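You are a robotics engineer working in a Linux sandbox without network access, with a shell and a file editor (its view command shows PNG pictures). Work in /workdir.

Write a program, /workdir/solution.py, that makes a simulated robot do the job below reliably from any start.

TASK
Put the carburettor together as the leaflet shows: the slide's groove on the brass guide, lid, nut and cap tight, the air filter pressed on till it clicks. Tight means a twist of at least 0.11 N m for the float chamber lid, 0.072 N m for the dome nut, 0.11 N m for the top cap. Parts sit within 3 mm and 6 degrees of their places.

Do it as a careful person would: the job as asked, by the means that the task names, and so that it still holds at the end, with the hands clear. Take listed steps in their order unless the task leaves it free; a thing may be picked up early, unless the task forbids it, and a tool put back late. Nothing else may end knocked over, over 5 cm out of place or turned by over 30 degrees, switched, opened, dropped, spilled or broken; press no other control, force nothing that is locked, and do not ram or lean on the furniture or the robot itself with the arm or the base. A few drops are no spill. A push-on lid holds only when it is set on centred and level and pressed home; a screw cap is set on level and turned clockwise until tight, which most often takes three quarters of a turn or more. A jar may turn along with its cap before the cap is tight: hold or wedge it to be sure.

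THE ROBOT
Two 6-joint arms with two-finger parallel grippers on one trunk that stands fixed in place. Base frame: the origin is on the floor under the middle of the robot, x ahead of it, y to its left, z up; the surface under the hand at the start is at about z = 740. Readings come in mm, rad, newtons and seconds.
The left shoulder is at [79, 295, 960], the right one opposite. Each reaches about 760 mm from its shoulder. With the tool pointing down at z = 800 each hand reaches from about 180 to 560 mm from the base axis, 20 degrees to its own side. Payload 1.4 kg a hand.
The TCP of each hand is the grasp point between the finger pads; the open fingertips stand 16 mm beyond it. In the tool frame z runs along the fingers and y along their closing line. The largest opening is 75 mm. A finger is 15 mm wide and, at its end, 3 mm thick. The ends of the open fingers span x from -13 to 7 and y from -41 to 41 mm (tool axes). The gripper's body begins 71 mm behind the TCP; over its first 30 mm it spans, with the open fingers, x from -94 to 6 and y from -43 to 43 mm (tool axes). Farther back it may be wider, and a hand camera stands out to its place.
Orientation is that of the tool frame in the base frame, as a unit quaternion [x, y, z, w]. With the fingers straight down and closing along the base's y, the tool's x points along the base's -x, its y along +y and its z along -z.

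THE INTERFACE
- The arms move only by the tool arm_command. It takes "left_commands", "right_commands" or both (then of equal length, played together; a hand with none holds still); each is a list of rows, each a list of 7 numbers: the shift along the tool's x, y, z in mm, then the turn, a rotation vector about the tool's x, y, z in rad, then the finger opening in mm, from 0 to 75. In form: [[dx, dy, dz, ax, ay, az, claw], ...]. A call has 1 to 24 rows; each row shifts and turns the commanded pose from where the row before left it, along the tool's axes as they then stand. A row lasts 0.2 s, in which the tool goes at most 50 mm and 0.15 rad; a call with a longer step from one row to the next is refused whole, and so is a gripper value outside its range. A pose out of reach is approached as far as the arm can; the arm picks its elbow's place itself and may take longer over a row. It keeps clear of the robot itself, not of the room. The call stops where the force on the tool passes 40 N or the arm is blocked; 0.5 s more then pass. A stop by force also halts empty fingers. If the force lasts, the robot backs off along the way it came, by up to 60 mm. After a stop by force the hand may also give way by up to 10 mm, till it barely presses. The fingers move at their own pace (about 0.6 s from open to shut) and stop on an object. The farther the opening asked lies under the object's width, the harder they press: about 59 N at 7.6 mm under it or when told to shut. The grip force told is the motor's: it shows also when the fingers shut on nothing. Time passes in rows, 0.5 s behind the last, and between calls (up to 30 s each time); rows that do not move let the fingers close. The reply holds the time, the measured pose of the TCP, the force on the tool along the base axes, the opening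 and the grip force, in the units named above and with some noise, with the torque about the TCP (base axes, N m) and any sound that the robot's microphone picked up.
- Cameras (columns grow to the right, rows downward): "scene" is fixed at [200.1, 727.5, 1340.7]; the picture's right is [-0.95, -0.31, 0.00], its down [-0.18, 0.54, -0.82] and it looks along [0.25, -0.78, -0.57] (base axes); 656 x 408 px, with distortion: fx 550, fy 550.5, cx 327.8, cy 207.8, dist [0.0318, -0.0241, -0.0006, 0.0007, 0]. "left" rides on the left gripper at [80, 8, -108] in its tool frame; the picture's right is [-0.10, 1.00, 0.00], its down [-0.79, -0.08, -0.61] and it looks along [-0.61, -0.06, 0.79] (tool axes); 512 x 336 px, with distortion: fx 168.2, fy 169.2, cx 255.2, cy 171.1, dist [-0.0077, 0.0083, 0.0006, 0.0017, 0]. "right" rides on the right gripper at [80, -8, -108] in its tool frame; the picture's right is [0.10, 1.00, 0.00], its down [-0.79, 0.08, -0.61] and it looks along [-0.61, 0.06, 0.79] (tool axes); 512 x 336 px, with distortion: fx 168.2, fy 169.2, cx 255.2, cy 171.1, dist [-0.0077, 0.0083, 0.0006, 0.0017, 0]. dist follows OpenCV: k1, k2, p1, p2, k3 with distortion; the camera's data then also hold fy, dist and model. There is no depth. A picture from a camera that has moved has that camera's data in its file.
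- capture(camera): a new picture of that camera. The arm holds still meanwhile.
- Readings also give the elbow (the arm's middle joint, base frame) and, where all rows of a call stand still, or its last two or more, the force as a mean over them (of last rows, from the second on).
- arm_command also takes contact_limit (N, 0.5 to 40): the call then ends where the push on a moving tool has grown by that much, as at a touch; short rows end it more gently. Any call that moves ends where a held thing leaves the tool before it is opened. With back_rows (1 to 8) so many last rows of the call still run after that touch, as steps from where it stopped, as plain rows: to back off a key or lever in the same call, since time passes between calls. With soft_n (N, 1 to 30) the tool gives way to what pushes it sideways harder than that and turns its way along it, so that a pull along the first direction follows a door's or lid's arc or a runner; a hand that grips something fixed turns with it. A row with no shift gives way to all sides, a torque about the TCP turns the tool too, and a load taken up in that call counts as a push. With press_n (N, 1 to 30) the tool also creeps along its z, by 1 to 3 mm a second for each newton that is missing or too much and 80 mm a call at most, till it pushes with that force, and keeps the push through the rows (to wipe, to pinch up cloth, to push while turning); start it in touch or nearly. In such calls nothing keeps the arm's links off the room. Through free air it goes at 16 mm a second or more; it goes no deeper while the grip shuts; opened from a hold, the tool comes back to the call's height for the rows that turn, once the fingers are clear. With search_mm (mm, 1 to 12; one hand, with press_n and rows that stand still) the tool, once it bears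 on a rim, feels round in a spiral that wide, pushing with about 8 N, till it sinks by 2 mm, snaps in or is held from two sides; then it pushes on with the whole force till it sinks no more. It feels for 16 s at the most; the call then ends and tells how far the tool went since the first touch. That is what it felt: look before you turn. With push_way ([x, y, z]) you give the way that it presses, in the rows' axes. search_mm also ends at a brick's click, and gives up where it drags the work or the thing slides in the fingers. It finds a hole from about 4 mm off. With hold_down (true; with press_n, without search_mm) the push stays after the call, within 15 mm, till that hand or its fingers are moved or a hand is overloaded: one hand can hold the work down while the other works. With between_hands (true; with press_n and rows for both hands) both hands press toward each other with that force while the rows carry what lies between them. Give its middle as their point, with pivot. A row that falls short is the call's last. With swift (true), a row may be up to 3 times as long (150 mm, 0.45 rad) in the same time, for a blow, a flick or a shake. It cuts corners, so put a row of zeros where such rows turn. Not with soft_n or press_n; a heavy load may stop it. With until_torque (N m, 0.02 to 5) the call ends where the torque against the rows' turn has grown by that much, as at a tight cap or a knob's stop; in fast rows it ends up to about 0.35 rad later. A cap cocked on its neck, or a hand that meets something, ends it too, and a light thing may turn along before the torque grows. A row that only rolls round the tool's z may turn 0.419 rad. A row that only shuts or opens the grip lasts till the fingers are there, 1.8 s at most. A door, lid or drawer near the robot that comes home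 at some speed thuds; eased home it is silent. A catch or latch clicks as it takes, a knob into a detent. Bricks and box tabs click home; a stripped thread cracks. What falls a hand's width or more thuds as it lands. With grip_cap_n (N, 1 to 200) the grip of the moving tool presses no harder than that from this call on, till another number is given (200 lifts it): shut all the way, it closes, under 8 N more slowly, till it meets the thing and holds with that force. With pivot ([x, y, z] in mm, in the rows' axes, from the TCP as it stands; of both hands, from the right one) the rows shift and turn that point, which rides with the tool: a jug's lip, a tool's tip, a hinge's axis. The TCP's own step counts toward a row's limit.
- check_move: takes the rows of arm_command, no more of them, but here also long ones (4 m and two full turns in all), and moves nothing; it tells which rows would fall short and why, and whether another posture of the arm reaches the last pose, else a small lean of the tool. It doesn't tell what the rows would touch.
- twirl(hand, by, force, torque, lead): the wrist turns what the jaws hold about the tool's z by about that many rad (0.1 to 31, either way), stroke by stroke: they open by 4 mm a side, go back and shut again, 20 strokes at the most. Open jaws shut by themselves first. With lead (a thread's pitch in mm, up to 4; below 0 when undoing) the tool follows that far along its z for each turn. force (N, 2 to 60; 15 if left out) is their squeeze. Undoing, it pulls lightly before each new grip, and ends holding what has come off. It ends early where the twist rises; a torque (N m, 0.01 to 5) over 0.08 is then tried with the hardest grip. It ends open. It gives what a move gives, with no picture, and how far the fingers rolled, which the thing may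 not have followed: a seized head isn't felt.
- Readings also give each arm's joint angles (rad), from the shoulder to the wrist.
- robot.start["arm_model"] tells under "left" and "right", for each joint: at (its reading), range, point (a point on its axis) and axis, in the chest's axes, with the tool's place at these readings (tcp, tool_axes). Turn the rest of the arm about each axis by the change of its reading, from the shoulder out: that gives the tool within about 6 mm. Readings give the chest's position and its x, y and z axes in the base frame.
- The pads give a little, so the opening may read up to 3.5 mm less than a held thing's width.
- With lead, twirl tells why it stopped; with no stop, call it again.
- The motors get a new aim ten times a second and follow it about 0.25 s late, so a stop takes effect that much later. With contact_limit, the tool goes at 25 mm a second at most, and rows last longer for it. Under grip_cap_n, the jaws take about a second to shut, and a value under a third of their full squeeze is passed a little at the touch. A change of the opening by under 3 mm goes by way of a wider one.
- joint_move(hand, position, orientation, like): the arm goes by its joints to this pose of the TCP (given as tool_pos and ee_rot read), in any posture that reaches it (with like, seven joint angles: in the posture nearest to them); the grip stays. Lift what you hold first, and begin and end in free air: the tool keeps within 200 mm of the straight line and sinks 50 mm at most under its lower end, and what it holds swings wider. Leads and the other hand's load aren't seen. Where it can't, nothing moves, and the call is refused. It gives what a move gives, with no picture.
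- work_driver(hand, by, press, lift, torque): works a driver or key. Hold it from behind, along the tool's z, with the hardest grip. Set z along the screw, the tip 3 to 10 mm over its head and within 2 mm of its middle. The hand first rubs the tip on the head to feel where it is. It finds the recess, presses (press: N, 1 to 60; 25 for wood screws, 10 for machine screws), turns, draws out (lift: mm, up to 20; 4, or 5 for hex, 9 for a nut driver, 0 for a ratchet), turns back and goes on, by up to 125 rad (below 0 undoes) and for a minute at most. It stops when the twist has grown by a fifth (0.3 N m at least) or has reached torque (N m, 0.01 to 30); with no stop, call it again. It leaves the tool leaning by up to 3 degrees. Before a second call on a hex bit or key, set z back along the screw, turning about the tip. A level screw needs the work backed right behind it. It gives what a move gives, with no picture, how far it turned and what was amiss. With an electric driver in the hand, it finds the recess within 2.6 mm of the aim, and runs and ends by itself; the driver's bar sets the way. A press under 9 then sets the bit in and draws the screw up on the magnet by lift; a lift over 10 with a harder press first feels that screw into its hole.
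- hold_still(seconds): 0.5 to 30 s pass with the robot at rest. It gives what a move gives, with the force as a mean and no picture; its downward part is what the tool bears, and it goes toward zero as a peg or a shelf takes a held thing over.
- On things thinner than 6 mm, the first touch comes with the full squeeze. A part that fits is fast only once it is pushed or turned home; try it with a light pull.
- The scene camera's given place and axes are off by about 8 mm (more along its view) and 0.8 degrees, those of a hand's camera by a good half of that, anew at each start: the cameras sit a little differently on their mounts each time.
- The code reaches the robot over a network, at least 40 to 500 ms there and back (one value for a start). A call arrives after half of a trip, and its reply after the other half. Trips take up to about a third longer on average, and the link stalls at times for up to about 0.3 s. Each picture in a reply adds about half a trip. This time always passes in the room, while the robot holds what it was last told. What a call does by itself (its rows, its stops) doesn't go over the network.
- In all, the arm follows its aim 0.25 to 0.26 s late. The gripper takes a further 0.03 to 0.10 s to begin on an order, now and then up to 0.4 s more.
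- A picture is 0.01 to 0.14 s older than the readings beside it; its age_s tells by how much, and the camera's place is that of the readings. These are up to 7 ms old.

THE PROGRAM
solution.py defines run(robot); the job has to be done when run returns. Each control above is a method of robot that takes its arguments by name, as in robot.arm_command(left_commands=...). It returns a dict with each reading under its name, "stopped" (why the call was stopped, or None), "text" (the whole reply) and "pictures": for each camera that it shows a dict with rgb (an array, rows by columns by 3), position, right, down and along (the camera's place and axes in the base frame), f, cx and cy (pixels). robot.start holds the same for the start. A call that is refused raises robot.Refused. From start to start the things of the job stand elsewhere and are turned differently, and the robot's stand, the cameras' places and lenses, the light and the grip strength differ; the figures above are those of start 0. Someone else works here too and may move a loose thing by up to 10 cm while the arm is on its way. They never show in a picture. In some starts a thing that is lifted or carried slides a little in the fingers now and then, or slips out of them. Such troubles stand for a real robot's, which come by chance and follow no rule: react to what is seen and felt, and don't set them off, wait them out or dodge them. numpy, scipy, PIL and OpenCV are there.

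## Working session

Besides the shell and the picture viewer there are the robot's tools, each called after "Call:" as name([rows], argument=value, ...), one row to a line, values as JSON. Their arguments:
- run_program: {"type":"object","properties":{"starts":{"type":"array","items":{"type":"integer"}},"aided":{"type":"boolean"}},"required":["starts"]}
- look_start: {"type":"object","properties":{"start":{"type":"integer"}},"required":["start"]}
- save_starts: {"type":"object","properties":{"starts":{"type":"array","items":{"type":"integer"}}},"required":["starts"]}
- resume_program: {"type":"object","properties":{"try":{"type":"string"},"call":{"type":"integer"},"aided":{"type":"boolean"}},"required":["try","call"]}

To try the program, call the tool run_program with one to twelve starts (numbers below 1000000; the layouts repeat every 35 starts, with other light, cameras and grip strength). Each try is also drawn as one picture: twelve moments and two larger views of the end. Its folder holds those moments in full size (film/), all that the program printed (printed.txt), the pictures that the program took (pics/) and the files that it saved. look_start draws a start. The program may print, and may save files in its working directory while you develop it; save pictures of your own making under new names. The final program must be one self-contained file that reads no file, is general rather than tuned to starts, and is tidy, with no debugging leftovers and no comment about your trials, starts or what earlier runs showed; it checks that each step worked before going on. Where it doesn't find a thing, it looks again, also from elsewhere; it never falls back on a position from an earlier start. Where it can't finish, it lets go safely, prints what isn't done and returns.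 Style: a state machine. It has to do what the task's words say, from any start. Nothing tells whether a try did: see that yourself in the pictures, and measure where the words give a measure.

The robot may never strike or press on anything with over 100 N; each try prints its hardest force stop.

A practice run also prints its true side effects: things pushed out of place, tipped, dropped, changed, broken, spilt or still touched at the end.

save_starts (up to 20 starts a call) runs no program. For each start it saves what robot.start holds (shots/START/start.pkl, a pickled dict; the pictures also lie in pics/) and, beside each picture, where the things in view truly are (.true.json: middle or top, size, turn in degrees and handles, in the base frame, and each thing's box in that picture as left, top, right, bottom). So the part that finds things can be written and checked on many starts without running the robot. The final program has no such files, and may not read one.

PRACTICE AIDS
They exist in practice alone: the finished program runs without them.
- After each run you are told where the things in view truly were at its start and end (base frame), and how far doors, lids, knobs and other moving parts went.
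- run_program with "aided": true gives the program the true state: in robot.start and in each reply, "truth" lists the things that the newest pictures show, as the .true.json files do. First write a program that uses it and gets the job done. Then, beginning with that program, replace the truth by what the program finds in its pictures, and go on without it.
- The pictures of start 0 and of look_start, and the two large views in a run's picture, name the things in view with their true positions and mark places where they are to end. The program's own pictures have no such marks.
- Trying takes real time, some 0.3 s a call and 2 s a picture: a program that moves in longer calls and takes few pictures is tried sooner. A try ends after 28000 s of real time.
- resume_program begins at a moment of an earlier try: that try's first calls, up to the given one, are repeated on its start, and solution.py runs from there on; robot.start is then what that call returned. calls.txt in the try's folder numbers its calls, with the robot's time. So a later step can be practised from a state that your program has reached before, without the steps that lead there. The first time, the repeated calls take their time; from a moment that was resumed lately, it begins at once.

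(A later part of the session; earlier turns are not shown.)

```bash
cd /workdir; ls; ls dev dev/src; wc -l dev/src/*.py; cat mk.sh; cat dev/src/00_head.py dev/src/10_arm.py
```

```text
dev
mk.sh
pics
runs
shots
solution.py
start0
view
dev:
bodyP.pkl
cal0.pkl
cal1.pkl
cal13.pkl
cal16.pkl
cal17.pkl
cal19.pkl
cal20.pkl
cal21.pkl
cal23.pkl
cal31.pkl
cal33.pkl
cal9.pkl
common.py
devlog.py
e1.py
e10.py
e11.py
e12.py
e13.py
e14.py
e15.py
e16.py
e2.py
e3.py
e4.py
e5.py
e6.py
e7.py
e8.py
e9.py
fing.py
flex.py
kin.py
leaf.py
lib0.py
meas.py
off.py
places0.pkl
places1.pkl
places13.pkl
places16.pkl
places17.pkl
places19.pkl
places20.pkl
places21.pkl
places23.pkl
places31.pkl
places33.pkl
places9.pkl
poses005.pkl
poses006.pkl
sheet.py
slam0.py
snaps.py
src
t1.py
t10.py
t11.py
t12.py
t13.py
t14.py
t15.py
t16.py
t17.py
t2.py
t3.py
t4.py
t5.py
t6.py
t7.py
t8.py
t9.py
v.py
views0.pkl
x.py

dev/src:
00_head.py
10_arm.py
20_view.py
30_shape.py
40_parts.py
50_bench.py
  111 dev/src/00_head.py
  366 dev/src/10_arm.py
  276 dev/src/20_view.py
  197 dev/src/30_shape.py
  132 dev/src/40_parts.py
   52 dev/src/50_bench.py
 1134 total
#!/bin/bash
cd /workdir; cat dev/src/*.py dev/devlog.py dev/$1.py > solution.py; python -m py_compile solution.py && rm -rf __pycache__
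"""Assembles the carburettor with two soft arms that are steered by their hand cameras."""
from dataclasses import dataclass

import cv2
import numpy as np
from scipy import sparse
from scipy.optimize import linear_sum_assignment
from scipy.sparse.linalg import spsolve
from scipy.spatial import ConvexHull
from scipy.spatial.transform import Rotation

TABLE = 740.0                      # height of the bench top; lengths are in mm, angles in rad
UP = np.array([0.0, 0.0, 1.0])
DEG = np.pi / 180
LEVER = 200.0                      # mm that one rad counts for where shifts and turns are mixed


class Trouble(Exception):
    """A step did not work out."""


# ---------------------------------------------------------------- geometry

def turn(vector):
    return cv2.Rodrigues(np.asarray(vector, float))[0]


def turn_vector(matrix):
    return Rotation.from_matrix(matrix).as_rotvec()


def about_z(angle):
    return turn([0, 0, angle])


def wrap(angle, period=2 * np.pi):
    return (angle + period / 2) % period - period / 2


def unit(vectors):
    return vectors / np.maximum(np.linalg.norm(vectors, axis=-1, keepdims=True), 1e-9)


def length(vector):
    return float(np.linalg.norm(vector))


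def heading(vector):
    return float(np.arctan2(vector[1], vector[0]))


def circle(radius, height, count):
    angle = np.linspace(0, 2 * np.pi, count, endpoint=False)
    return np.c_[radius * np.cos(angle), radius * np.sin(angle), np.full(count, height)]


def blur(image, sigma):
    return cv2.GaussianBlur(image, (0, 0), sigma)


class Pose:
    """A place p and an orientation R."""

    def __init__(self, p=(0, 0, 0), R=None):
        self.p = np.array(p, float)
        self.R = np.eye(3) if R is None else np.array(R, float)

    def __matmul__(self, other):
        return Pose(self.p + self.R @ other.p, self.R @ other.R)

    def __call__(self, points):
        return np.asarray(points, float) @ self.R.T + self.p

    def inverse(self):
        return Pose(-self.R.T @ self.p, self.R.T)

    def shifted(self, shift):
        return Pose(self.p + shift, self.R)

    def raised(self, height):
        return self.shifted(UP * height)

    def stepped(self, step):
        """This pose after a step of six numbers: a shift, and a turn times LEVER."""
        return Pose(self.p + step[:3], turn(step[3:] / LEVER) @ self.R)

    def step_to(self, other):
        return np.r_[other.p - self.p, LEVER * turn_vector(other.R @ self.R.T)]

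    def turned_about(self, point, vector):
        R = turn(vector)
        return Pose(point + R @ (self.p - point), R @ self.R)

    @property
    def yaw(self):
        return heading(self.R[:, 0])

    @property
    def tilt(self):
        return float(np.arccos(np.clip(self.R[2, 2], -1, 1)))


def standing(x, y, yaw=0.0):
    return Pose([x, y, TABLE], about_z(yaw))


def tool_axes(yaw, lean=0.0):
    """Fingers down with the camera looking along yaw; a lean swings the fingertips that way."""
    return about_z(yaw) @ turn([0, -lean, 0]) @ np.diag([-1.0, 1.0, -1.0])


# ---------------------------------------------------------------- the hand's shape

class Block:
    """A convex piece of the hand."""

    def __init__(self, corners):
        self.corners = np.array(corners, float)
        hull = ConvexHull(self.corners)
        self.planes = np.unique(hull.equations.round(6), axis=0)
        ends = self.corners[hull.simplices]
        self.skin = np.unique(np.linspace(ends, np.roll(ends, 1, 1), 7).reshape(-1, 3).round(3), axis=0)

    def heights(self, points):
        return points @ self.planes[:, :3].T + self.planes[:, 3]

    def distance(self, points):
        return self.heights(points).max(-1)

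    def hides(self, points, eye, margin):
        start, end = self.heights(points) - margin, self.heights(eye) - margin
        crossing = start / np.where(np.abs(start - end) < 1e-9, 1e-9, start - end)
        enter = np.where(start > 0, np.where(end < 0, crossing, 2), 0).max(1)
        return enter < np.where((end > 0) & (start <= 0), crossing, 1).min(1)


def box(xs, ys, zs):
    return Block([(x, y, z) for x in xs for y in ys for z in zs])


# A finger in slices of (z, its far edge's x, its thickness), from the pad's face outward.
FINGER_SLICES = [(16, -4, 3), (3, -15, 5), (-57, -71, 26)]
FINGERS = {side: [Block([(x, side * y, z) for z, far, thick in pair for x in (7, far) for y in (0, thick)])
                  for pair in zip(FINGER_SLICES, FINGER_SLICES[1:])] for side in (-1, 1)}
PALM = [box((-94, 7), (-45, 45), (-101, -57)), box((-78, -10), (-34, 34), (-200, -101))]
CAMERA = Block([(x, y, z) for x, z in ((0, -110), (0, -150), (72, -92), (98, -108), (112, -135), (80, -155))
                for y in (-30, 30)])


def hand_blocks(opening):
    """The blocks of fingers and palm, each with its shift in the tool frame."""
    fingers = [(block, np.array([0, side * opening / 2, 0])) for side in FINGERS for block in FINGERS[side]]
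    return fingers + [(block, np.zeros(3)) for block in PALM]


class Hand:
    """A hand at one place and opening."""

    def __init__(self, pose, opening):
        self.pose, self.blocks = pose, hand_blocks(opening)
        self.to_tool = pose.inverse()

    def hides(self, points, eye, margin=1.2):
        points, eye = self.to_tool(points), self.to_tool(eye)
        return np.any([block.hides(points - at, eye - at, margin) for block, at in self.blocks], 0)

    def clearance(self, points):
        points = self.to_tool(points)
        return min(block.distance(points - at).min() for block, at in self.blocks + [(CAMERA, 0)])

    def skin(self):
        return self.pose(np.vstack([block.skin + at for block, at in self.blocks + [(CAMERA, 0)]]))


# ---------------------------------------------------------------- the arms

class Link:
    """The robot's controls; keeps the newest readings and the sounds heard."""

    def __init__(self, robot):
        self.robot = robot
        self.readings = robot.start
        self.sounds = []

    def call(self, name, **arguments):
        reply = getattr(self.robot, name)(**arguments)
        if "left_tool_pos" in reply:
            self.readings = reply
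        self.sounds += [str(reply[key]) for key in reply if "sound" in key or "heard" in key]
        return reply


class Arm:
    """One arm, steered joint by joint: each motor's aim leads by what friction holds back."""

    JOINTS = [0, 1, 3, 4, 5, 6]
    STIFFNESS = np.array([80.0, 80.0, 80.0, 10.0, 10.0, 10.0])            # N m per rad
    FRICTION = np.array([11.0, 29.0, 17.0, 23.0, 24.0, 15.0]) / 1000      # rad of lag, play included
    PLAY = np.array([3.6, 2.0, 0.0, 1.5, 3.0, 0.0]) / 1000                # rad that a link lags its motor
    SCATTER = np.array([3.0, 3.5, 5.0, 3.5, 3.0, 3.5]) / 1000             # rad by which a joint misses
    BIAS_GAIN = np.array([0.15, 0.3, 0.5, 0.3, 0.15, 0.15])
    FRICTION_GAIN = np.array([0.2, 0.35, 0.15, 0.25, 0.3, 0.3])

    def __init__(self, link, side):
        self.link, self.side = link, side
        start = link.readings
        model = start["arm_model"][side]
        chest = Pose(start["chest position"], np.array(start["chest axes"]).T)
        self.zero = np.array(model["at"])[self.JOINTS]
        self.range = np.array(model["range"])[self.JOINTS]
        self.points = chest(np.array(model["point"])[self.JOINTS])
        self.axes = unit(np.array(model["axis"])[self.JOINTS] @ chest.R.T)
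        axes = Rotation.from_matrix(np.array(model["tool_axes"]).T).as_matrix()
        self.tool_at_zero = chest @ Pose(model["tcp"], axes)
        self.base = self.points[0]
        self.seen_mount = self.tool_at_zero.inverse() @ given_pose(start["pictures"][side])
        self.cast = grey_of_gripper(start["pictures"][side])
        self.errors = np.zeros(15)          # joint offsets, the camera's step off its mount, the base's shift
        self.drift = Pose()                 # what the newest picture adds to the calibrated model
        self.aim = self.zero.copy()
        self.claw = 75.0
        self.bias = np.zeros(6)
        self.friction = self.FRICTION.copy()

    # -- kinematics

    def chain(self, q):
        """The tool's pose at these joint angles, and each joint's point and axis."""
        R, p = np.eye(3), np.zeros(3)
        points, axes = np.empty((6, 3)), np.empty((6, 3))
        for j in range(6):
            points[j], axes[j] = R @ self.points[j] + p, R @ self.axes[j]
            R = R @ turn(self.axes[j] * (q[j] - self.zero[j]))
            p = points[j] - R @ self.points[j]
        return Pose(p, R) @ self.tool_at_zero, points, axes

    def jacobian(self, q, point=None):
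        tool, points, axes = self.chain(q)
        at = tool.p if point is None else point
        return tool, np.vstack([np.cross(axes, at - points).T, LEVER * axes.T])

    def invert(self, pose, seed):
        q = np.array(seed, float)
        for _ in range(25):
            tool, J = self.jacobian(q)
            miss = tool.step_to(pose)
            if np.abs(miss).max() < 0.01:
                return q
            step = np.linalg.solve(J.T @ J + 4 * np.eye(6), J.T @ miss)
            q += step * min(1, 0.5 / np.abs(step).max())
        return None

    @property
    def offsets(self):
        return self.errors[:6] / LEVER

    @property
    def mount(self):
        return self.seen_mount.stepped(self.errors[6:12])

    def model_tool(self, q):
        return self.chain(q + self.offsets)[0].shifted(self.errors[12:])

    def model_camera(self, q):
        return self.model_tool(q) @ self.mount

    def pose_at(self, q):
        """Where the tool truly is when the joints read q."""
        return self.drift @ self.model_tool(q)

    def solve(self, pose, seed=None, margin=0.08):
        """The readings at which the tool truly is at pose, or None if that is out of reach."""
        pose = (self.drift.inverse() @ pose).shifted(-self.errors[12:])
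        q = self.invert(pose, (self.q if seed is None else seed) + self.offsets)
        if q is None:
            return None
        q = q - self.offsets
        return q if self.room(q) > margin else None

    def room(self, q):
        """How far the joints are from their ends and the elbow from stretching out."""
        return float(min((q - self.range[:, 0]).min(), (self.range[:, 1] - q).min(), q[2] - 0.45))

    def seed_for(self, pose):
        """A rough posture for a tool pose."""
        way = heading(pose.p - self.base)
        across = pose.R[:, 1]
        roll = wrap(heading(across) - np.pi / 2 - way)
        sign = self.axes[0, 2]
        return np.array([sign * way, 0.6, 1.4, 0.9, np.pi / 2, -sign * roll])

    # -- readings

    def reading(self, name):
        return self.link.readings[self.side + "_" + name]

    @property
    def motors(self):
        """The joint readings, sharpened with the finer reading of the tool's place."""
        q = np.array(self.reading("joint angles"))[self.JOINTS]
        tool, J = self.jacobian(q)
        J = J[:3]
        return q + J.T @ np.linalg.solve(J @ J.T + 1e4 * np.eye(3), self.reading("tool_pos") - tool.p)

    @property
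    def q(self):
        """The joint angles behind the gears' play."""
        motors = self.motors
        return motors - self.PLAY * np.clip((self.aim - motors - self.bias) / (0.5 * self.FRICTION), -1, 1)

    @property
    def pose(self):
        return self.pose_at(self.q)

    @property
    def opening(self):
        return float(self.reading("opening"))

    # -- moving

    def rows_to(self, aims, claw):
        """Rows that take the motors' aim through the given joint angles."""
        rows, here, last = [], self.chain(self.aim)[0], self.aim
        for aim in aims:
            size = np.abs(here.step_to(self.chain(aim)[0]))
            count = int(max(length(size[:3]) / 40, length(size[3:]) / LEVER / 0.13)) + 1
            for i in range(1, count + 1):
                there = self.chain(last + (aim - last) * i / count)[0]
                step = here.inverse() @ there
                rows.append([*step.p.tolist(), *turn_vector(step.R).tolist(), float(claw)])
                here = there
            last = aim
        return rows

    def play(self, aims, claw=None, **options):
        """Sends the aims; if the call is cut short, finds out where the aim was left."""
        self.claw = self.claw if claw is None else claw
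        aims = [np.clip(aim, self.range[:, 0] + 0.01, self.range[:, 1] - 0.01) for aim in aims]
        rows = self.rows_to(aims, self.claw)
        self.aim = aims[-1]
        for i in range(0, len(rows), 24):
            reply = self.link.call("arm_command", **{self.side + "_commands": rows[i:i + 24]}, **options)
            if reply["stopped"] or any("reach" in key for key in reply):
                self.regain_aim()
                return False
        return True

    def regain_aim(self):
        q = self.motors
        tool = self.chain(q)[0]
        self.link.call("joint_move", hand=self.side, position=tool.p.tolist(),
                       orientation=Rotation.from_matrix(tool.R).as_quat().tolist(),
                       like=np.insert(q, 2, 0.0).tolist())
        self.aim = q

    def lead(self, way):
        return self.bias + way * self.friction

    def strain(self, q, force, point):
        """How far the aims must lie beyond q for a point of the tool to push with a force."""
        J = self.jacobian(q + self.offsets, self.chain(q + self.offsets)[0](point))[1]
        return J[:3].T @ force / 1000 / self.STIFFNESS

    def push(self, path, forces, point, rest=1):
        """Moves along a path of angles while a point of the tool pushes with the forces."""
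        aims, held, way = [], self.q, np.zeros(6)
        for i, (q, force) in enumerate(zip(path, forces)):
            ahead = path[min(i + 1, len(path) - 1)] - held
            way = np.clip(0.5 * way + ahead / 0.008, -1, 1)
            aims.append(q + self.lead(0.8 * way) + self.strain(q, force, point))
            held = q
        return self.play(aims + aims[-1:] * rest)

    def relax(self, claw=None):
        """Puts the aims where the joints are, so that the arm pushes on nothing."""
        aim = self.q + self.bias
        self.play([(self.aim + aim) / 2, aim], claw)

    def follow(self, path, claw=None, rest=1):
        """Moves the joints along a path of angles, the aim leading each joint the way it goes."""
        held = since = self.q
        aim, way, aims = self.aim, np.zeros(6), []
        for i, q in enumerate(path):
            ahead = path[min(i + 2, len(path) - 1)] - held
            new = np.where(np.abs(ahead) > 0.003, np.sign(ahead), way)
            if i == 0:
                aims.append(np.where(new != 0, held + self.lead(0.8 * new), aim))
            since, way = np.where(new != way, held, since), new
            held = np.where((q - held) * way > 0, q, held)
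            aim = np.where(way != 0, held + self.lead(way), aim)
            aims.append(aim)
        done = self.play(aims + aims[-1:] * rest, claw)
        if done:
            self.learn(way, (self.q - since) * way > 0.006, np.abs(held - since) > 0.006)
        return done

    def learn(self, way, slid, should_slide):
        """Joints that slid show how far they lag behind the aim; those that stuck, how far at least."""
        surprise = self.aim - self.q - self.lead(way)
        surprise = np.where(slid | should_slide, np.clip(surprise, -0.015, 0.015), 0)
        self.bias = np.clip(self.bias + self.BIAS_GAIN * surprise, -0.03, 0.03)
        self.friction = np.clip(self.friction + self.FRICTION_GAIN * surprise * way,
                                0.4 * self.FRICTION, 2 * self.FRICTION)

    def line(self, goal, pace, start=None):
        """Joint angles along a straight line of the tool, pace mm apart."""
        q = self.q if start is None else start
        here = self.pose_at(q)
        step = here.step_to(goal)
        count = int(np.ceil(max(length(step[:3]), 1.3 * length(step[3:]), 0.1) / pace))
        path = []
        for i in range(1, count + 1):
            q = self.solve(here.stepped(step * i / count), q, margin=0.0)
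            if q is None:
                return None
            path.append(q)
        return path

    def swing(self, goal, claw=None):
        """Goes to joint angles in free air, easing in and out."""
        start = self.q
        count = int(np.ceil(np.abs(goal - start).sum() / 0.1)) + 2
        share = np.linspace(0, 1, count + 1)[1:]
        share = 0.6 * share + 0.4 * share * share * (3 - 2 * share)
        return self.follow([start + (goal - start) * s for s in share], claw)

    def glide(self, goal, pace=6.0, claw=None):
        """Moves the tool in a straight line."""
        path = self.line(goal, pace)
        if path is None:
            raise Trouble("a straight move is out of reach")
        return self.follow(path, claw)

    def miss(self, goal, point=(0, 0, 0)):
        """The shift that takes a point of the tool to where it is at goal."""
        return goal(point) - self.pose(point)

    def trim(self, goal, allowed, point=(0, 0, 0), spare=None, tries=8):
        """Nudges single joints till a point of the tool is at its goal.

        allowed: the miss that may remain along and about the base axes (mm and degrees).
        spare: a joint that stays as it is and will take up its share of the miss later."""
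        scale = np.array(allowed, float) * [1, 1, 1, DEG * LEVER, DEG * LEVER, DEG * LEVER]
        for attempt in range(tries + 1):
            q, pose = self.q, self.pose
            miss = np.r_[self.miss(goal, point), pose.step_to(goal)[3:]]
            J = self.jacobian(q + self.offsets, self.chain(q + self.offsets)[0](point))[1]
            if spare is not None:
                keep = np.eye(6) - np.outer(J[:, spare], J[:3, spare] @ np.eye(3, 6)) / length(J[:3, spare]) ** 2
                miss, J = keep @ miss, keep @ J
            miss, J = miss / scale, J / scale[:, None]
            if np.abs(miss).max() < 1 or attempt == tries:
                return np.abs(miss).max() < 1
            best = (np.inf, None)
            for choice in np.mgrid[(slice(2),) * 6].reshape(6, -1).T[1:].astype(bool):
                if spare is None or not choice[spare]:
                    A = J[:, choice]
                    step = np.zeros(6)
                    step[choice] = np.linalg.solve(A.T @ A + 20 * np.eye(choice.sum()), A.T @ miss)
                    noise = ((A * self.SCATTER[choice]) ** 2).sum()
                    cost = ((miss - J @ step) ** 4).sum() ** 0.5 + 0.4 * noise + 0.02 * choice.sum()
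                    best = min(best, (cost, step), key=lambda option: option[0])
            self.nudge(best[1])

    def nudge(self, step):
        """Turns joints by small angles; a step too small to break a joint loose starts with one back."""
        q = self.q
        small = (step != 0) & (np.abs(step) < 0.008)
        back = q + np.where(small, step, 0) + small * 0.014 * np.sign(self.jacobian(q)[1][2] + 1e-9)
        goal = q + step
        count = int(np.abs(step).max() / 0.04) + 2
        self.follow([back] * (3 * small.any()) + list(np.linspace(back, goal, count + 1)[1:]))

    def grip(self, claw, **options):
        self.play([self.aim] * 2, claw, **options)
```

```bash
cd /workdir; cat dev/src/20_view.py dev/src/30_shape.py
```

```text
# ---------------------------------------------------------------- pictures

def given_pose(picture):
    axes = np.array([picture["right"], picture["down"], picture["along"]]).T
    return Pose(picture["position"], Rotation.from_matrix(axes).as_matrix())


def grey_of_gripper(picture):
    """The camera's colour cast, read off the grey gripper that is always in its picture."""
    colour = picture["rgb"][285:330, 225:285].reshape(-1, 3).mean(0) + 2
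    return (colour / colour.mean()).astype(np.float32)


class View:
    """A picture without lens distortion and colour cast, with the place of its camera."""

    def __init__(self, picture, arm):
        self.arm, self.q, self.opening = arm, arm.q, arm.opening
        self.pose = arm.pose @ arm.mount
        self.K = np.array([[picture["f"], 0, picture["cx"]], [0, picture["fy"], picture["cy"]], [0, 0, 1]])
        self.size = picture["rgb"].shape[1::-1]
        maps = cv2.initUndistortRectifyMap(self.K, np.array(picture["dist"], float), None, self.K,
                                           self.size, cv2.CV_32FC1)
        rgb = cv2.remap(picture["rgb"].astype(np.float32), *maps, cv2.INTER_CUBIC)
        inside = cv2.remap(np.ones(maps[0].shape, np.uint8), *maps, cv2.INTER_NEAREST)
        self.valid = cv2.erode(inside, np.ones((5, 5), np.uint8), borderValue=0)
        self.rgb = (np.maximum(rgb, 0) + 2) / arm.cast
        self.light = np.log(self.rgb @ np.float32([0.4, 0.45, 0.15]))
        smooth = np.log(blur(self.rgb, 0.8))
        self.red, self.yellow = smooth[..., 0] - smooth[..., 1], smooth[..., 1] - smooth[..., 2]
        bench = (self.red > 0.13) & (self.red < 0.42) & (self.yellow > 0.08) & (self.yellow < 0.42)
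        bench = cv2.morphologyEx(bench.astype(np.uint8), cv2.MORPH_OPEN, np.ones((3, 3), np.uint8))
        self.bench = cv2.morphologyEx(bench, cv2.MORPH_CLOSE, np.ones((3, 3), np.uint8)) & self.valid
        tones = blur(self.rgb @ np.float32([[0.35, 2, 0], [0.45, -2, 1.6], [0.2, 0, -1.6]]), 0.6)
        level = blur(tones[..., 0], 3)[..., None] + 15
        self.slopes = [cv2.Scharr(tones, -1, *way) / 32 / level for way in ((1, 0), (0, 1))]
        self.past_hand = None

    @property
    def tool(self):
        return self.pose @ self.arm.mount.inverse()

    def shows(self, points):
        """Which points lie inside the picture and not behind the hand."""
        pixels = self.project(points)
        inside = ((pixels > 3) & (pixels < np.array(self.size) - 4)).all(1)
        ahead = (points - self.pose.p) @ self.pose.R[:, 2] > 20
        return inside & ahead & ~Hand(self.tool, self.opening).hides(points, self.pose.p)

    def free_of(self, things):
        """A mask of the pixels in which neither the hand nor one of the things shows."""
        if self.past_hand is None:
            rows, columns = np.mgrid[2:self.size[1]:4, 2:self.size[0]:4]
            far = self.pose(300 * self.rays(np.c_[columns.ravel(), rows.ravel()]))
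            hidden = Hand(self.tool, self.opening).hides(far, self.pose.p, 2.5).reshape(rows.shape)
            self.past_hand = cv2.resize(np.uint8(~hidden), self.size) & self.valid
        free = self.past_hand.copy()
        for shape, place in things:
            for solid in shape.solids:
                points = place(solid.skin[::3])
                if ((points - self.pose.p) @ self.pose.R[:, 2]).min() > 15:
                    hull = cv2.convexHull(self.project(points).round().astype(np.int32))
                    cv2.fillConvexPoly(free, hull, 0)
                    cv2.polylines(free, [hull], True, 0, 2)
        return free.astype(np.float32)

    def likeness(self, colour):
        red, yellow, red_spread, yellow_spread = colour
        return np.exp(-((self.red - red) / red_spread) ** 2 - ((self.yellow - yellow) / yellow_spread) ** 2)

    def project(self, points, camera=None):
        camera = camera or self.pose
        local = (points - camera.p) @ camera.R
        return (local / np.maximum(local[..., 2:], 1.0)) @ self.K[:2].T

    def rays(self, pixels):
        """Unit rays through the pixels, in the camera's own axes."""
        return unit(np.c_[pixels, np.ones(len(pixels))] @ np.linalg.inv(self.K).T)

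    def sample(self, image, pixels):
        pixels = np.asarray(pixels, np.float32)
        flat = pixels.reshape(-1, pixels.shape[-2], 2) if pixels.ndim > 2 else pixels[None]
        values = cv2.remap(image, flat, None, cv2.INTER_LINEAR)
        return values.reshape(pixels.shape[:-1] + image.shape[2:])

    def from_above(self, image, corner, shape, height=TABLE, cell=1.0):
        """The image laid on a level plane; rows run along x and columns along y from corner."""
        plane = np.array([[0, cell, corner[0]], [cell, 0, corner[1]], [0, 0, height]])
        plane[:, 2] -= self.pose.p
        to_camera = self.pose.R.T @ plane
        flat = cv2.warpPerspective(image, self.K @ to_camera, shape[::-1],
                                   flags=cv2.INTER_LINEAR | cv2.WARP_INVERSE_MAP)
        a, b, c = to_camera[2]
        depth = (a * np.arange(shape[1]) + b * np.arange(shape[0])[:, None] + c).astype(np.float32)
        flat[depth < 10] = 0
        return flat, np.maximum(depth, 10)


class BenchMap:
    """The grain of mat and bench top at 1 mm a cell; it tells where a camera truly is."""

    CORNER, SHAPE, PATCH = np.array([100, -400]), (700, 800), 15

    def __init__(self):
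        self.clear()

    def clear(self):
        self.total = np.zeros(self.SHAPE, np.float32)
        self.weight = np.zeros(self.SHAPE, np.float32)

    def grain(self, view):
        mask = cv2.erode(view.bench, np.ones((5, 5), np.uint8)).astype(np.float32)
        both, depth = view.from_above(np.dstack([view.light, mask]), self.CORNER, self.SHAPE)
        coarse = np.sqrt(depth ** 3 / (view.pose.p[2] - TABLE)) / view.K[0, 0]
        mask = ((both[..., 1] > 0.99) & (coarse < 2.4)).astype(np.float32)
        light = both[..., 0] * mask
        detail = blur(light, 1) / (blur(mask, 1) + 1e-4) - blur(light, 4) / (blur(mask, 4) + 1e-4)
        return np.tanh(detail / 0.03) * mask, (mask / np.maximum(coarse, 0.8) ** 3).astype(np.float32)

    def add(self, view):
        grain, weight = self.grain(view)
        self.total += grain * weight
        self.weight += weight

    def match(self, view, reach):
        """Map cells that the view shows, and the camera's rays to them."""
        grain, weight = self.grain(view)
        known, half = self.total / (self.weight + 1e-6), self.PATCH
        shared = cv2.blur(((weight > 0) & (self.weight > 0)).astype(np.float32), (2 * half + 1,) * 2)
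        cells, found = [], []
        for i, j in 48 + 16 * np.argwhere(shared[48:-48:16, 48:-48:16] > 0.6):
            wide = half + reach
            fit = cv2.matchTemplate(grain[i - wide:i + wide + 1, j - wide:j + wide + 1],
                                    known[i - half:i + half + 1, j - half:j + half + 1], cv2.TM_CCORR_NORMED)
            a, b = np.unravel_index(fit.argmax(), fit.shape)
            if fit[a, b] < 0.4 or not (0 < a < 2 * reach and 0 < b < 2 * reach):
                continue
            n = fit[a - 1:a + 2, b - 1:b + 2].astype(float)
            mixed = (n[0, 2] + n[2, 0] - n[0, 0] - n[2, 2]) / 4
            bend = np.array([[2 * n[1, 1] - n[0, 1] - n[2, 1], mixed], [mixed, 2 * n[1, 1] - n[1, 0] - n[1, 2]]])
            if np.linalg.eigvalsh(bend)[0] > 0.02:
                fine = np.linalg.solve(bend, [(n[2, 1] - n[0, 1]) / 2, (n[1, 2] - n[1, 0]) / 2])
                cells.append([i, j])
                found.append(fine + [i + a - reach, j + b - reach])
        cells, found = (np.c_[np.reshape(c, (-1, 2)) + self.CORNER, np.full(len(c), TABLE)] for c in (cells, found))
        return cells, unit((found - view.pose.p) @ view.pose.R)

    def locate(self, view, reaches):
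        """Moves the view to where it fits the map; returns how many patches agree."""
        expected, agree = view.pose, 0
        doubt = reaches[0] / 3
        for reach in reaches:
            cells, rays = self.match(view, reach)
            if len(cells) < 8:
                break
            for scale in np.geomspace(reach / 2, 0.4, 10):
                miss, slope = ray_misses(view.pose.p, rays @ view.pose.R.T, cells)
                size = np.linalg.norm(miss, axis=1)
                weight = 1 / (1 + (size / scale) ** 2) / max(scale, 0.6)
                A = (slope * weight[:, None, None]).reshape(-1, 6)
                pull = A.T @ (miss * weight[:, None]).ravel() + expected.step_to(view.pose) / doubt ** 2
                view.pose = view.pose.stepped(-np.linalg.solve(A.T @ A + np.eye(6) / doubt ** 2, pull))
            agree = int((size < 0.3 + reaches[0] / 25).sum())
            agree *= agree > 0.3 * len(size)
        if agree < 12:
            view.pose = expected
            return 0
        return agree


def ray_misses(origins, rays, points):
    """By how much rays miss their points, and how that changes with a step of the camera."""
    to_point = points - origins
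    distance = np.linalg.norm(to_point, axis=1)
    across = unit(np.cross(rays, [0.0, 1.0, 0.3]))
    basis = np.stack([across, np.cross(rays, across)], 1) * (LEVER / distance)[:, None, None]
    miss = np.einsum("nij,nj->ni", basis, to_point)
    basis = basis - miss[:, :, None] * (to_point / distance[:, None] ** 2)[:, None, :]
    return miss, -np.concatenate([basis, np.cross(to_point[:, None, :], basis) / LEVER], 2)


# How far the joints' zeros and the camera's mount may be off, and how far a pose strays from the model.
ERROR_SPREAD = np.array([1.5, 1.5, 2, 8, 4, 8, 0.3, 0.3, 0.3, 0.7, 0.7, 0.7, 9, 2.5, 3])
ERRORS, POSE_SPREAD = len(ERROR_SPREAD), 0.5


def model_miss(view):
    """How far a view lies from its arm's model, and how that changes with the arm's errors."""
    arm = view.arm
    camera = arm.model_camera(view.q)
    tool, J = arm.jacobian(view.q + arm.offsets, camera.p - arm.errors[12:])
    return camera.step_to(view.pose), -np.hstack([J / LEVER, np.kron(np.eye(2), tool.R), np.eye(6, 3)])


def adjust_bundle(views, arms, bench):
    """Fits the views' poses, the map's patches and the arms' errors to each other."""
    matches = [bench.match(view, 5) for view in views]
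    owner = np.concatenate([np.full(len(cells), i) for i, (cells, _) in enumerate(matches)])
    spots, spot = np.unique(np.vstack([cells for cells, _ in matches]), axis=0, return_inverse=True)
    rays = np.vstack([rays for _, rays in matches])
    first_arm, first_spot = 6 * len(views), 6 * len(views) + ERRORS * len(arms)
    size = first_spot + 2 * len(spots)
    columns = np.c_[6 * owner[:, None] + np.arange(6), first_spot + 2 * spot.reshape(-1, 1) + np.arange(2)]
    index = (np.repeat(np.arange(2 * len(owner)), 8), np.repeat(columns, 2, 0).ravel())
    for scale in (2.0, 1.0, 0.6, 0.4, 0.3, 0.3):
        origins, axes = np.array([v.pose.p for v in views]), np.array([v.pose.R for v in views])
        miss, slope = ray_misses(origins[owner], np.einsum("nij,nj->ni", axes[owner], rays), spots[spot.ravel()])
        weight = 1 / np.sqrt(1 + (miss ** 2).sum(1) / scale ** 2) / 0.4
        slope = np.concatenate([slope, -slope[:, :, :2]], 2) * weight[:, None, None]
        blocks = [sparse.coo_matrix((slope.ravel(), index), (2 * len(owner), size))]
        misses = [(miss * weight[:, None]).ravel()]
        for i, view in enumerate(views):
            block, at = np.zeros((6, size)), first_arm + ERRORS * arms.index(view.arm)
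            off, block[:, at:at + ERRORS] = model_miss(view)
            block[:, 6 * i:6 * i + 6] = np.eye(6)
            blocks.append(sparse.coo_matrix(block / POSE_SPREAD))
            misses.append(off / POSE_SPREAD)
        for k, arm in enumerate(arms):
            rows, values = arm_priors(arm)
            block = np.zeros((len(rows), size))
            block[:, first_arm + ERRORS * k:first_arm + ERRORS * (k + 1)] = rows
            blocks.append(sparse.coo_matrix(block))
            misses.append(values)
        A = sparse.vstack(blocks).tocsr()
        step = -spsolve((A.T @ A + 1e-5 * sparse.eye(size)).tocsc(), A.T @ np.concatenate(misses))
        for i, view in enumerate(views):
            view.pose = view.pose.stepped(step[6 * i:6 * i + 6])
        for k, arm in enumerate(arms):
            arm.errors = arm.errors + step[first_arm + ERRORS * k:first_arm + ERRORS * (k + 1)]
        spots[:, :2] += step[first_spot:].reshape(-1, 2)
    bench.clear()
    for view in views:
        bench.add(view)


def arm_priors(arm):
    """What is known of an arm's errors without the map, as weighted rows and their misses."""
    return np.diag(1 / ERROR_SPREAD), arm.errors / ERROR_SPREAD


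def refit_errors(arm, views):
    """Fits an arm's errors to those of its views whose poses the map gave."""
    for _ in range(2):
        rows, misses = arm_priors(arm)
        for view in views:
            off, slope = model_miss(view)
            weight = 1 / np.sqrt(POSE_SPREAD ** 2 + 0.1 * off @ off)
            rows, misses = np.vstack([rows, slope * weight]), np.r_[misses, off * weight]
        arm.errors = arm.errors - np.linalg.lstsq(rows, misses, rcond=None)[0]


def calibrate(views, arms, bench):
    """Builds the map from the views and learns both arms' errors; returns the views that fit."""
    bench.clear()
    for view in views:
        view.pose = view.arm.model_camera(view.q)
    waiting = sorted(views, key=lambda view: -(bench.grain(view)[1] > 0).sum())
    placed = [waiting.pop(0)]
    bench.add(placed[0])
    for _ in range(3):
        for view in list(waiting):
            kin = [other for other in placed if other.arm is view.arm] or placed
            other = min(kin, key=lambda other: length(other.pose.step_to(view.pose)))
            view.pose = view.arm.model_camera(view.q)
            if other.arm is view.arm:
                view.pose = other.pose @ other.arm.model_camera(other.q).inverse() @ view.pose
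            if bench.locate(view, (32, 16, 8)):
                waiting.remove(view)
                placed.append(view)
                bench.add(view)
                if len(placed) in (3, 7):
                    adjust_bundle(placed, arms, bench)
        adjust_bundle(placed, arms, bench)
    return placed


# ---------------------------------------------------------------- fitting outlines

class Solid:
    """A turned shape: its outline of (radius, height) from the foot up, and the circles that show."""

    def __init__(self, outline, rims=(), at=None):
        self.radii, self.heights = np.array(outline, float).T
        self.heights = self.heights + 1e-6 * np.arange(len(outline))
        self.rims, self.at = rims, at or Pose()
        rings = []
        for ends in zip(outline, outline[1:]):
            for radius, height in np.linspace(*ends, int(length(np.subtract(*ends)) / 4) + 2):
                rings.append(circle(radius, height, int(1.6 * radius) + 3))
        self.skin = self.at(np.vstack(rings))

    def moved(self, pose):
        return Solid(np.c_[self.radii, self.heights], self.rims, pose @ self.at)

    def holds(self, points, margin=0.3):
        local = (points - self.at.p) @ self.at.R
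        height = local[..., 2]
        return ((height > self.heights[0] + margin) & (height < self.heights[-1] - margin)
                & (np.hypot(local[..., 0], local[..., 1]) < np.interp(height, self.heights, self.radii) - margin))

    def edges(self, eye):
        """Points and tangents of the rims and of the outline as seen from eye."""
        eye = self.at.inverse()(eye)
        points, tangents = [np.zeros((0, 3))], [np.zeros((0, 3))]
        for radius, height in self.rims:
            points.append(circle(radius, height, int(12 + 2.6 * radius)))
            tangents.append(unit(np.cross(UP, points[-1])))
        for i in range(len(self.radii) - 1):
            out, up = np.diff(self.radii[i:i + 2])[0], np.diff(self.heights[i:i + 2])[0]
            if up < 0.5:
                continue
            count = int(np.ceil(np.hypot(out, up) / 1.5))
            share = (np.arange(count) + 0.5) / count
            radius, height = self.radii[i] + out * share, self.heights[i] + up * share
            cosine = (radius + out / up * (eye[2] - height)) / max(np.hypot(*eye[:2]), 1e-6)
            radius, height, cosine = (values[np.abs(cosine) < 1] for values in (radius, height, cosine))
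            for side in (-1, 1):
                angle = heading(eye) + side * np.arccos(cosine)
                points.append(np.c_[radius * np.cos(angle), radius * np.sin(angle), height])
                tangents.append(unit(np.c_[out * np.cos(angle), out * np.sin(angle), np.full(len(angle), up)]))
        return self.at(np.vstack(points)), np.vstack(tangents) @ self.at.R.T


class Shape:
    """Solids that move together."""

    STEPS = np.array([0.7, 1.5, 2.5, 4, 6, 8, 11, 14, 18, 23, 29, 36, 44, 54, 66, 80])

    def __init__(self, solids):
        self.solids = solids
        self.skin = np.vstack([solid.skin for solid in solids])
        self.radius = float(np.hypot(*self.skin[:, :2].T).max())
        self.height = float(self.skin[:, 2].max())

    def hides(self, points, eye):
        probes = points[:, None] + unit(eye - points)[:, None] * self.STEPS[:, None]
        return np.any([solid.holds(probes).any(1) for solid in self.solids], 0)

    def edges(self, eye):
        points, tangents = (np.vstack(values) for values in zip(*[solid.edges(eye) for solid in self.solids]))
        seen = ~self.hides(points, eye)
        return points[seen], tangents[seen]


def seen_edges(view, shape, pose, screens=()):
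    """A shape's visible edge points, their pixels and their normals in a view."""
    points, tangents = shape.edges(pose.inverse()(view.pose.p))
    world = pose(points)
    pixels = view.project(world)
    along = unit(view.project(world + 0.2 * tangents @ pose.R.T) - pixels)
    seen = view.shows(world)
    for screen, place in screens:
        if length((place.p - pose.p)[:2]) < screen.radius + shape.radius + 80:
            seen &= ~screen.hides(place.inverse()(world), place.inverse()(view.pose.p))
    return points[seen], pixels[seen], np.c_[-along[seen, 1], along[seen, 0]]


def edge_strength(view, pixels, normals):
    """How sharply the colour changes across the normals, and along them."""
    slopes = view.sample(view.slopes[0], pixels), view.sample(view.slopes[1], pixels)
    x, y = normals[..., :1], normals[..., 1:]
    return (np.linalg.norm(slopes[0] * x + slopes[1] * y, axis=-1),
            np.linalg.norm(slopes[1] * x - slopes[0] * y, axis=-1))


def edge_score(view, pixels, normals):
    across, along = edge_strength(view, pixels, normals)
    return np.tanh(across / 0.1) - np.tanh(along / 0.1)


def best_shift(views, shape, pose, shifts, screens=()):
    """The shift of the shape that puts it best on the views' edges, and its score."""
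    total, count = np.zeros(len(shifts)), 0
    for view in views:
        points, pixels, normals = seen_edges(view, shape, pose, screens)
        if len(points) > 10:
            total += edge_score(view, view.project(pose(points) + shifts[:, None]), normals).sum(1)
            count += len(points)
    return pose.shifted(shifts[total.argmax()]), total.max() / max(count, 60)


def level_shifts(reach, cell=0.8):
    ticks = np.arange(-reach, reach + cell / 2, cell)
    return np.array([[x, y, 0] for x in ticks for y in ticks if x * x + y * y <= 1.1 * reach * reach])


def edge_misses(view, pixels, normals, reach):
    """How far along its normal each point's nearest clear edge lies, and how much it counts."""
    ticks = np.arange(-reach - 0.5, reach + 0.51, 0.25)
    across, along = edge_strength(view, pixels[:, None] + normals[:, None] * ticks[:, None], normals[:, None])
    middle = across[:, 1:-1]
    peak = (middle >= across[:, :-2]) & (middle > across[:, 2:]) & (middle > 1.3 * along[:, 1:-1])
    worth = peak * np.tanh(middle / 0.12) * np.exp(-0.5 * (ticks[1:-1] / reach) ** 2)
    row, at = np.arange(len(pixels)), worth.argmax(1) + 1
    before, top, after = across[row, at - 1], across[row, at], across[row, at + 1]
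    fine = np.clip((after - before) / (2 * (2 * top - before - after) + 1e-9), -0.5, 0.5)
    return ticks[at] + 0.25 * fine, (worth.max(1) > 0) * np.tanh(top / 0.1)


LEVEL = (20, 20, 0, 0, 0, 0)              # a round thing that stands on a known height
LEVEL_TURNED = (20, 20, 0, 0, 0, 200)     # one whose turn shows as well


def refine(views, shape, pose, spread, expected=None, axes=np.eye(3), screens=(), reaches=(2.5, 1.5, 1.5, 1, 1)):
    """Moves a shape onto the edges in the views.

    spread tells how far it may stray from expected along and about axes (turns times LEVER).
    Returns the pose and the share of its edge points that lie on edges."""
    expected = expected or pose
    freedom = np.kron(np.eye(2), axes) * np.array(spread, float)
    share = 0.0
    for reach in reaches:
        rows, misses, worths = [], [], []
        for view in views:
            points, pixels, normals = seen_edges(view, shape, pose, screens)
            if len(points) > 5:
                miss, worth = edge_misses(view, pixels, normals, reach)
                world = pose(points)
                slope = np.stack([((view.project(world + 0.1 * way) - pixels) * normals).sum(1) / 0.1
                                  for way in np.eye(3)], 1)
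                rows.append(np.c_[slope, np.cross(world - pose.p, slope) / LEVER] @ freedom)
                misses.append(miss)
                worths.append(worth)
        if not rows:
            return pose, 0.0
        A, miss, worth = np.vstack(rows), np.concatenate(misses), np.concatenate(worths)
        strayed, step = np.linalg.pinv(freedom) @ expected.step_to(pose), np.zeros(6)
        for _ in range(3):
            left = miss - A @ step
            weight = (worth / (1 + (left / (0.35 * reach)) ** 2) / 0.6 ** 2)[:, None]
            step = np.linalg.solve(A.T @ (weight * A) + np.eye(6), (weight * A).T @ miss - strayed)
        pose = pose.stepped(freedom @ step)
        share = float((worth * (np.abs(left) < 0.6)).sum() / max(len(left), 40))
    return pose, share


# The edges of a finger that its camera sees against the bench, and how far a camera may be off its mount.
FINGER_EDGES = [((7, 2.5, 14), (7, 4.5, 3), 7), ((7.3, 2.6, -1), (6.7, 20.6, -44), 24),
                ((-12, -0.2, 5.8), (-50, 2.5, -35.7), 20)]
MOUNT_SPREAD = np.array([4, 4, 5, 1, 1, 1])


def finger_edges(view, mount):
    """Points on the fingers' edges in the tool frame, their pixels and their normals."""
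    lines = [(np.linspace(*edge) + [0, view.opening / 2, 0]) * [1, side, 1]
             for edge in FINGER_EDGES for side in (-1, 1)]
    along = np.vstack([unit(np.gradient(view.project(line, mount), axis=0)) for line in lines])
    points = np.vstack(lines)
    return points, view.project(points, mount), np.c_[-along[:, 1], along[:, 0]]


def fit_mount(views, given):
    """Where the camera truly sits on its hand, from the fingers in its pictures."""
    shifts = np.mgrid[-10:11, -9:10, -14:15].reshape(3, -1).T.astype(float)
    score = -0.02 * (shifts ** 2).sum(1)
    for view in views[:4]:
        points, _, normals = finger_edges(view, given)
        score += edge_score(view, view.project(points - shifts[:, None], given), normals).sum(1)
    mount = given.shifted(shifts[score.argmax()])
    for reach in (2, 2, 1.5, 1, 1):
        rows, misses = [np.diag(1 / MOUNT_SPREAD)], [-given.step_to(mount) / MOUNT_SPREAD]
        for view in views:
            points, pixels, normals = finger_edges(view, mount)
            miss, worth = edge_misses(view, pixels, normals, reach)
            weight = np.sqrt(worth / (1 + (miss / (0.3 * reach)) ** 2) / len(views)) / 0.5
            slope = [((view.project(points, mount.stepped(0.01 * way)) - pixels) * normals).sum(1) / 0.01
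                     for way in np.eye(6)]
            rows.append((slope * weight).T)
            misses.append(miss * weight)
        mount = mount.stepped(np.linalg.lstsq(np.vstack(rows), np.concatenate(misses), rcond=None)[0])
    return mount
```

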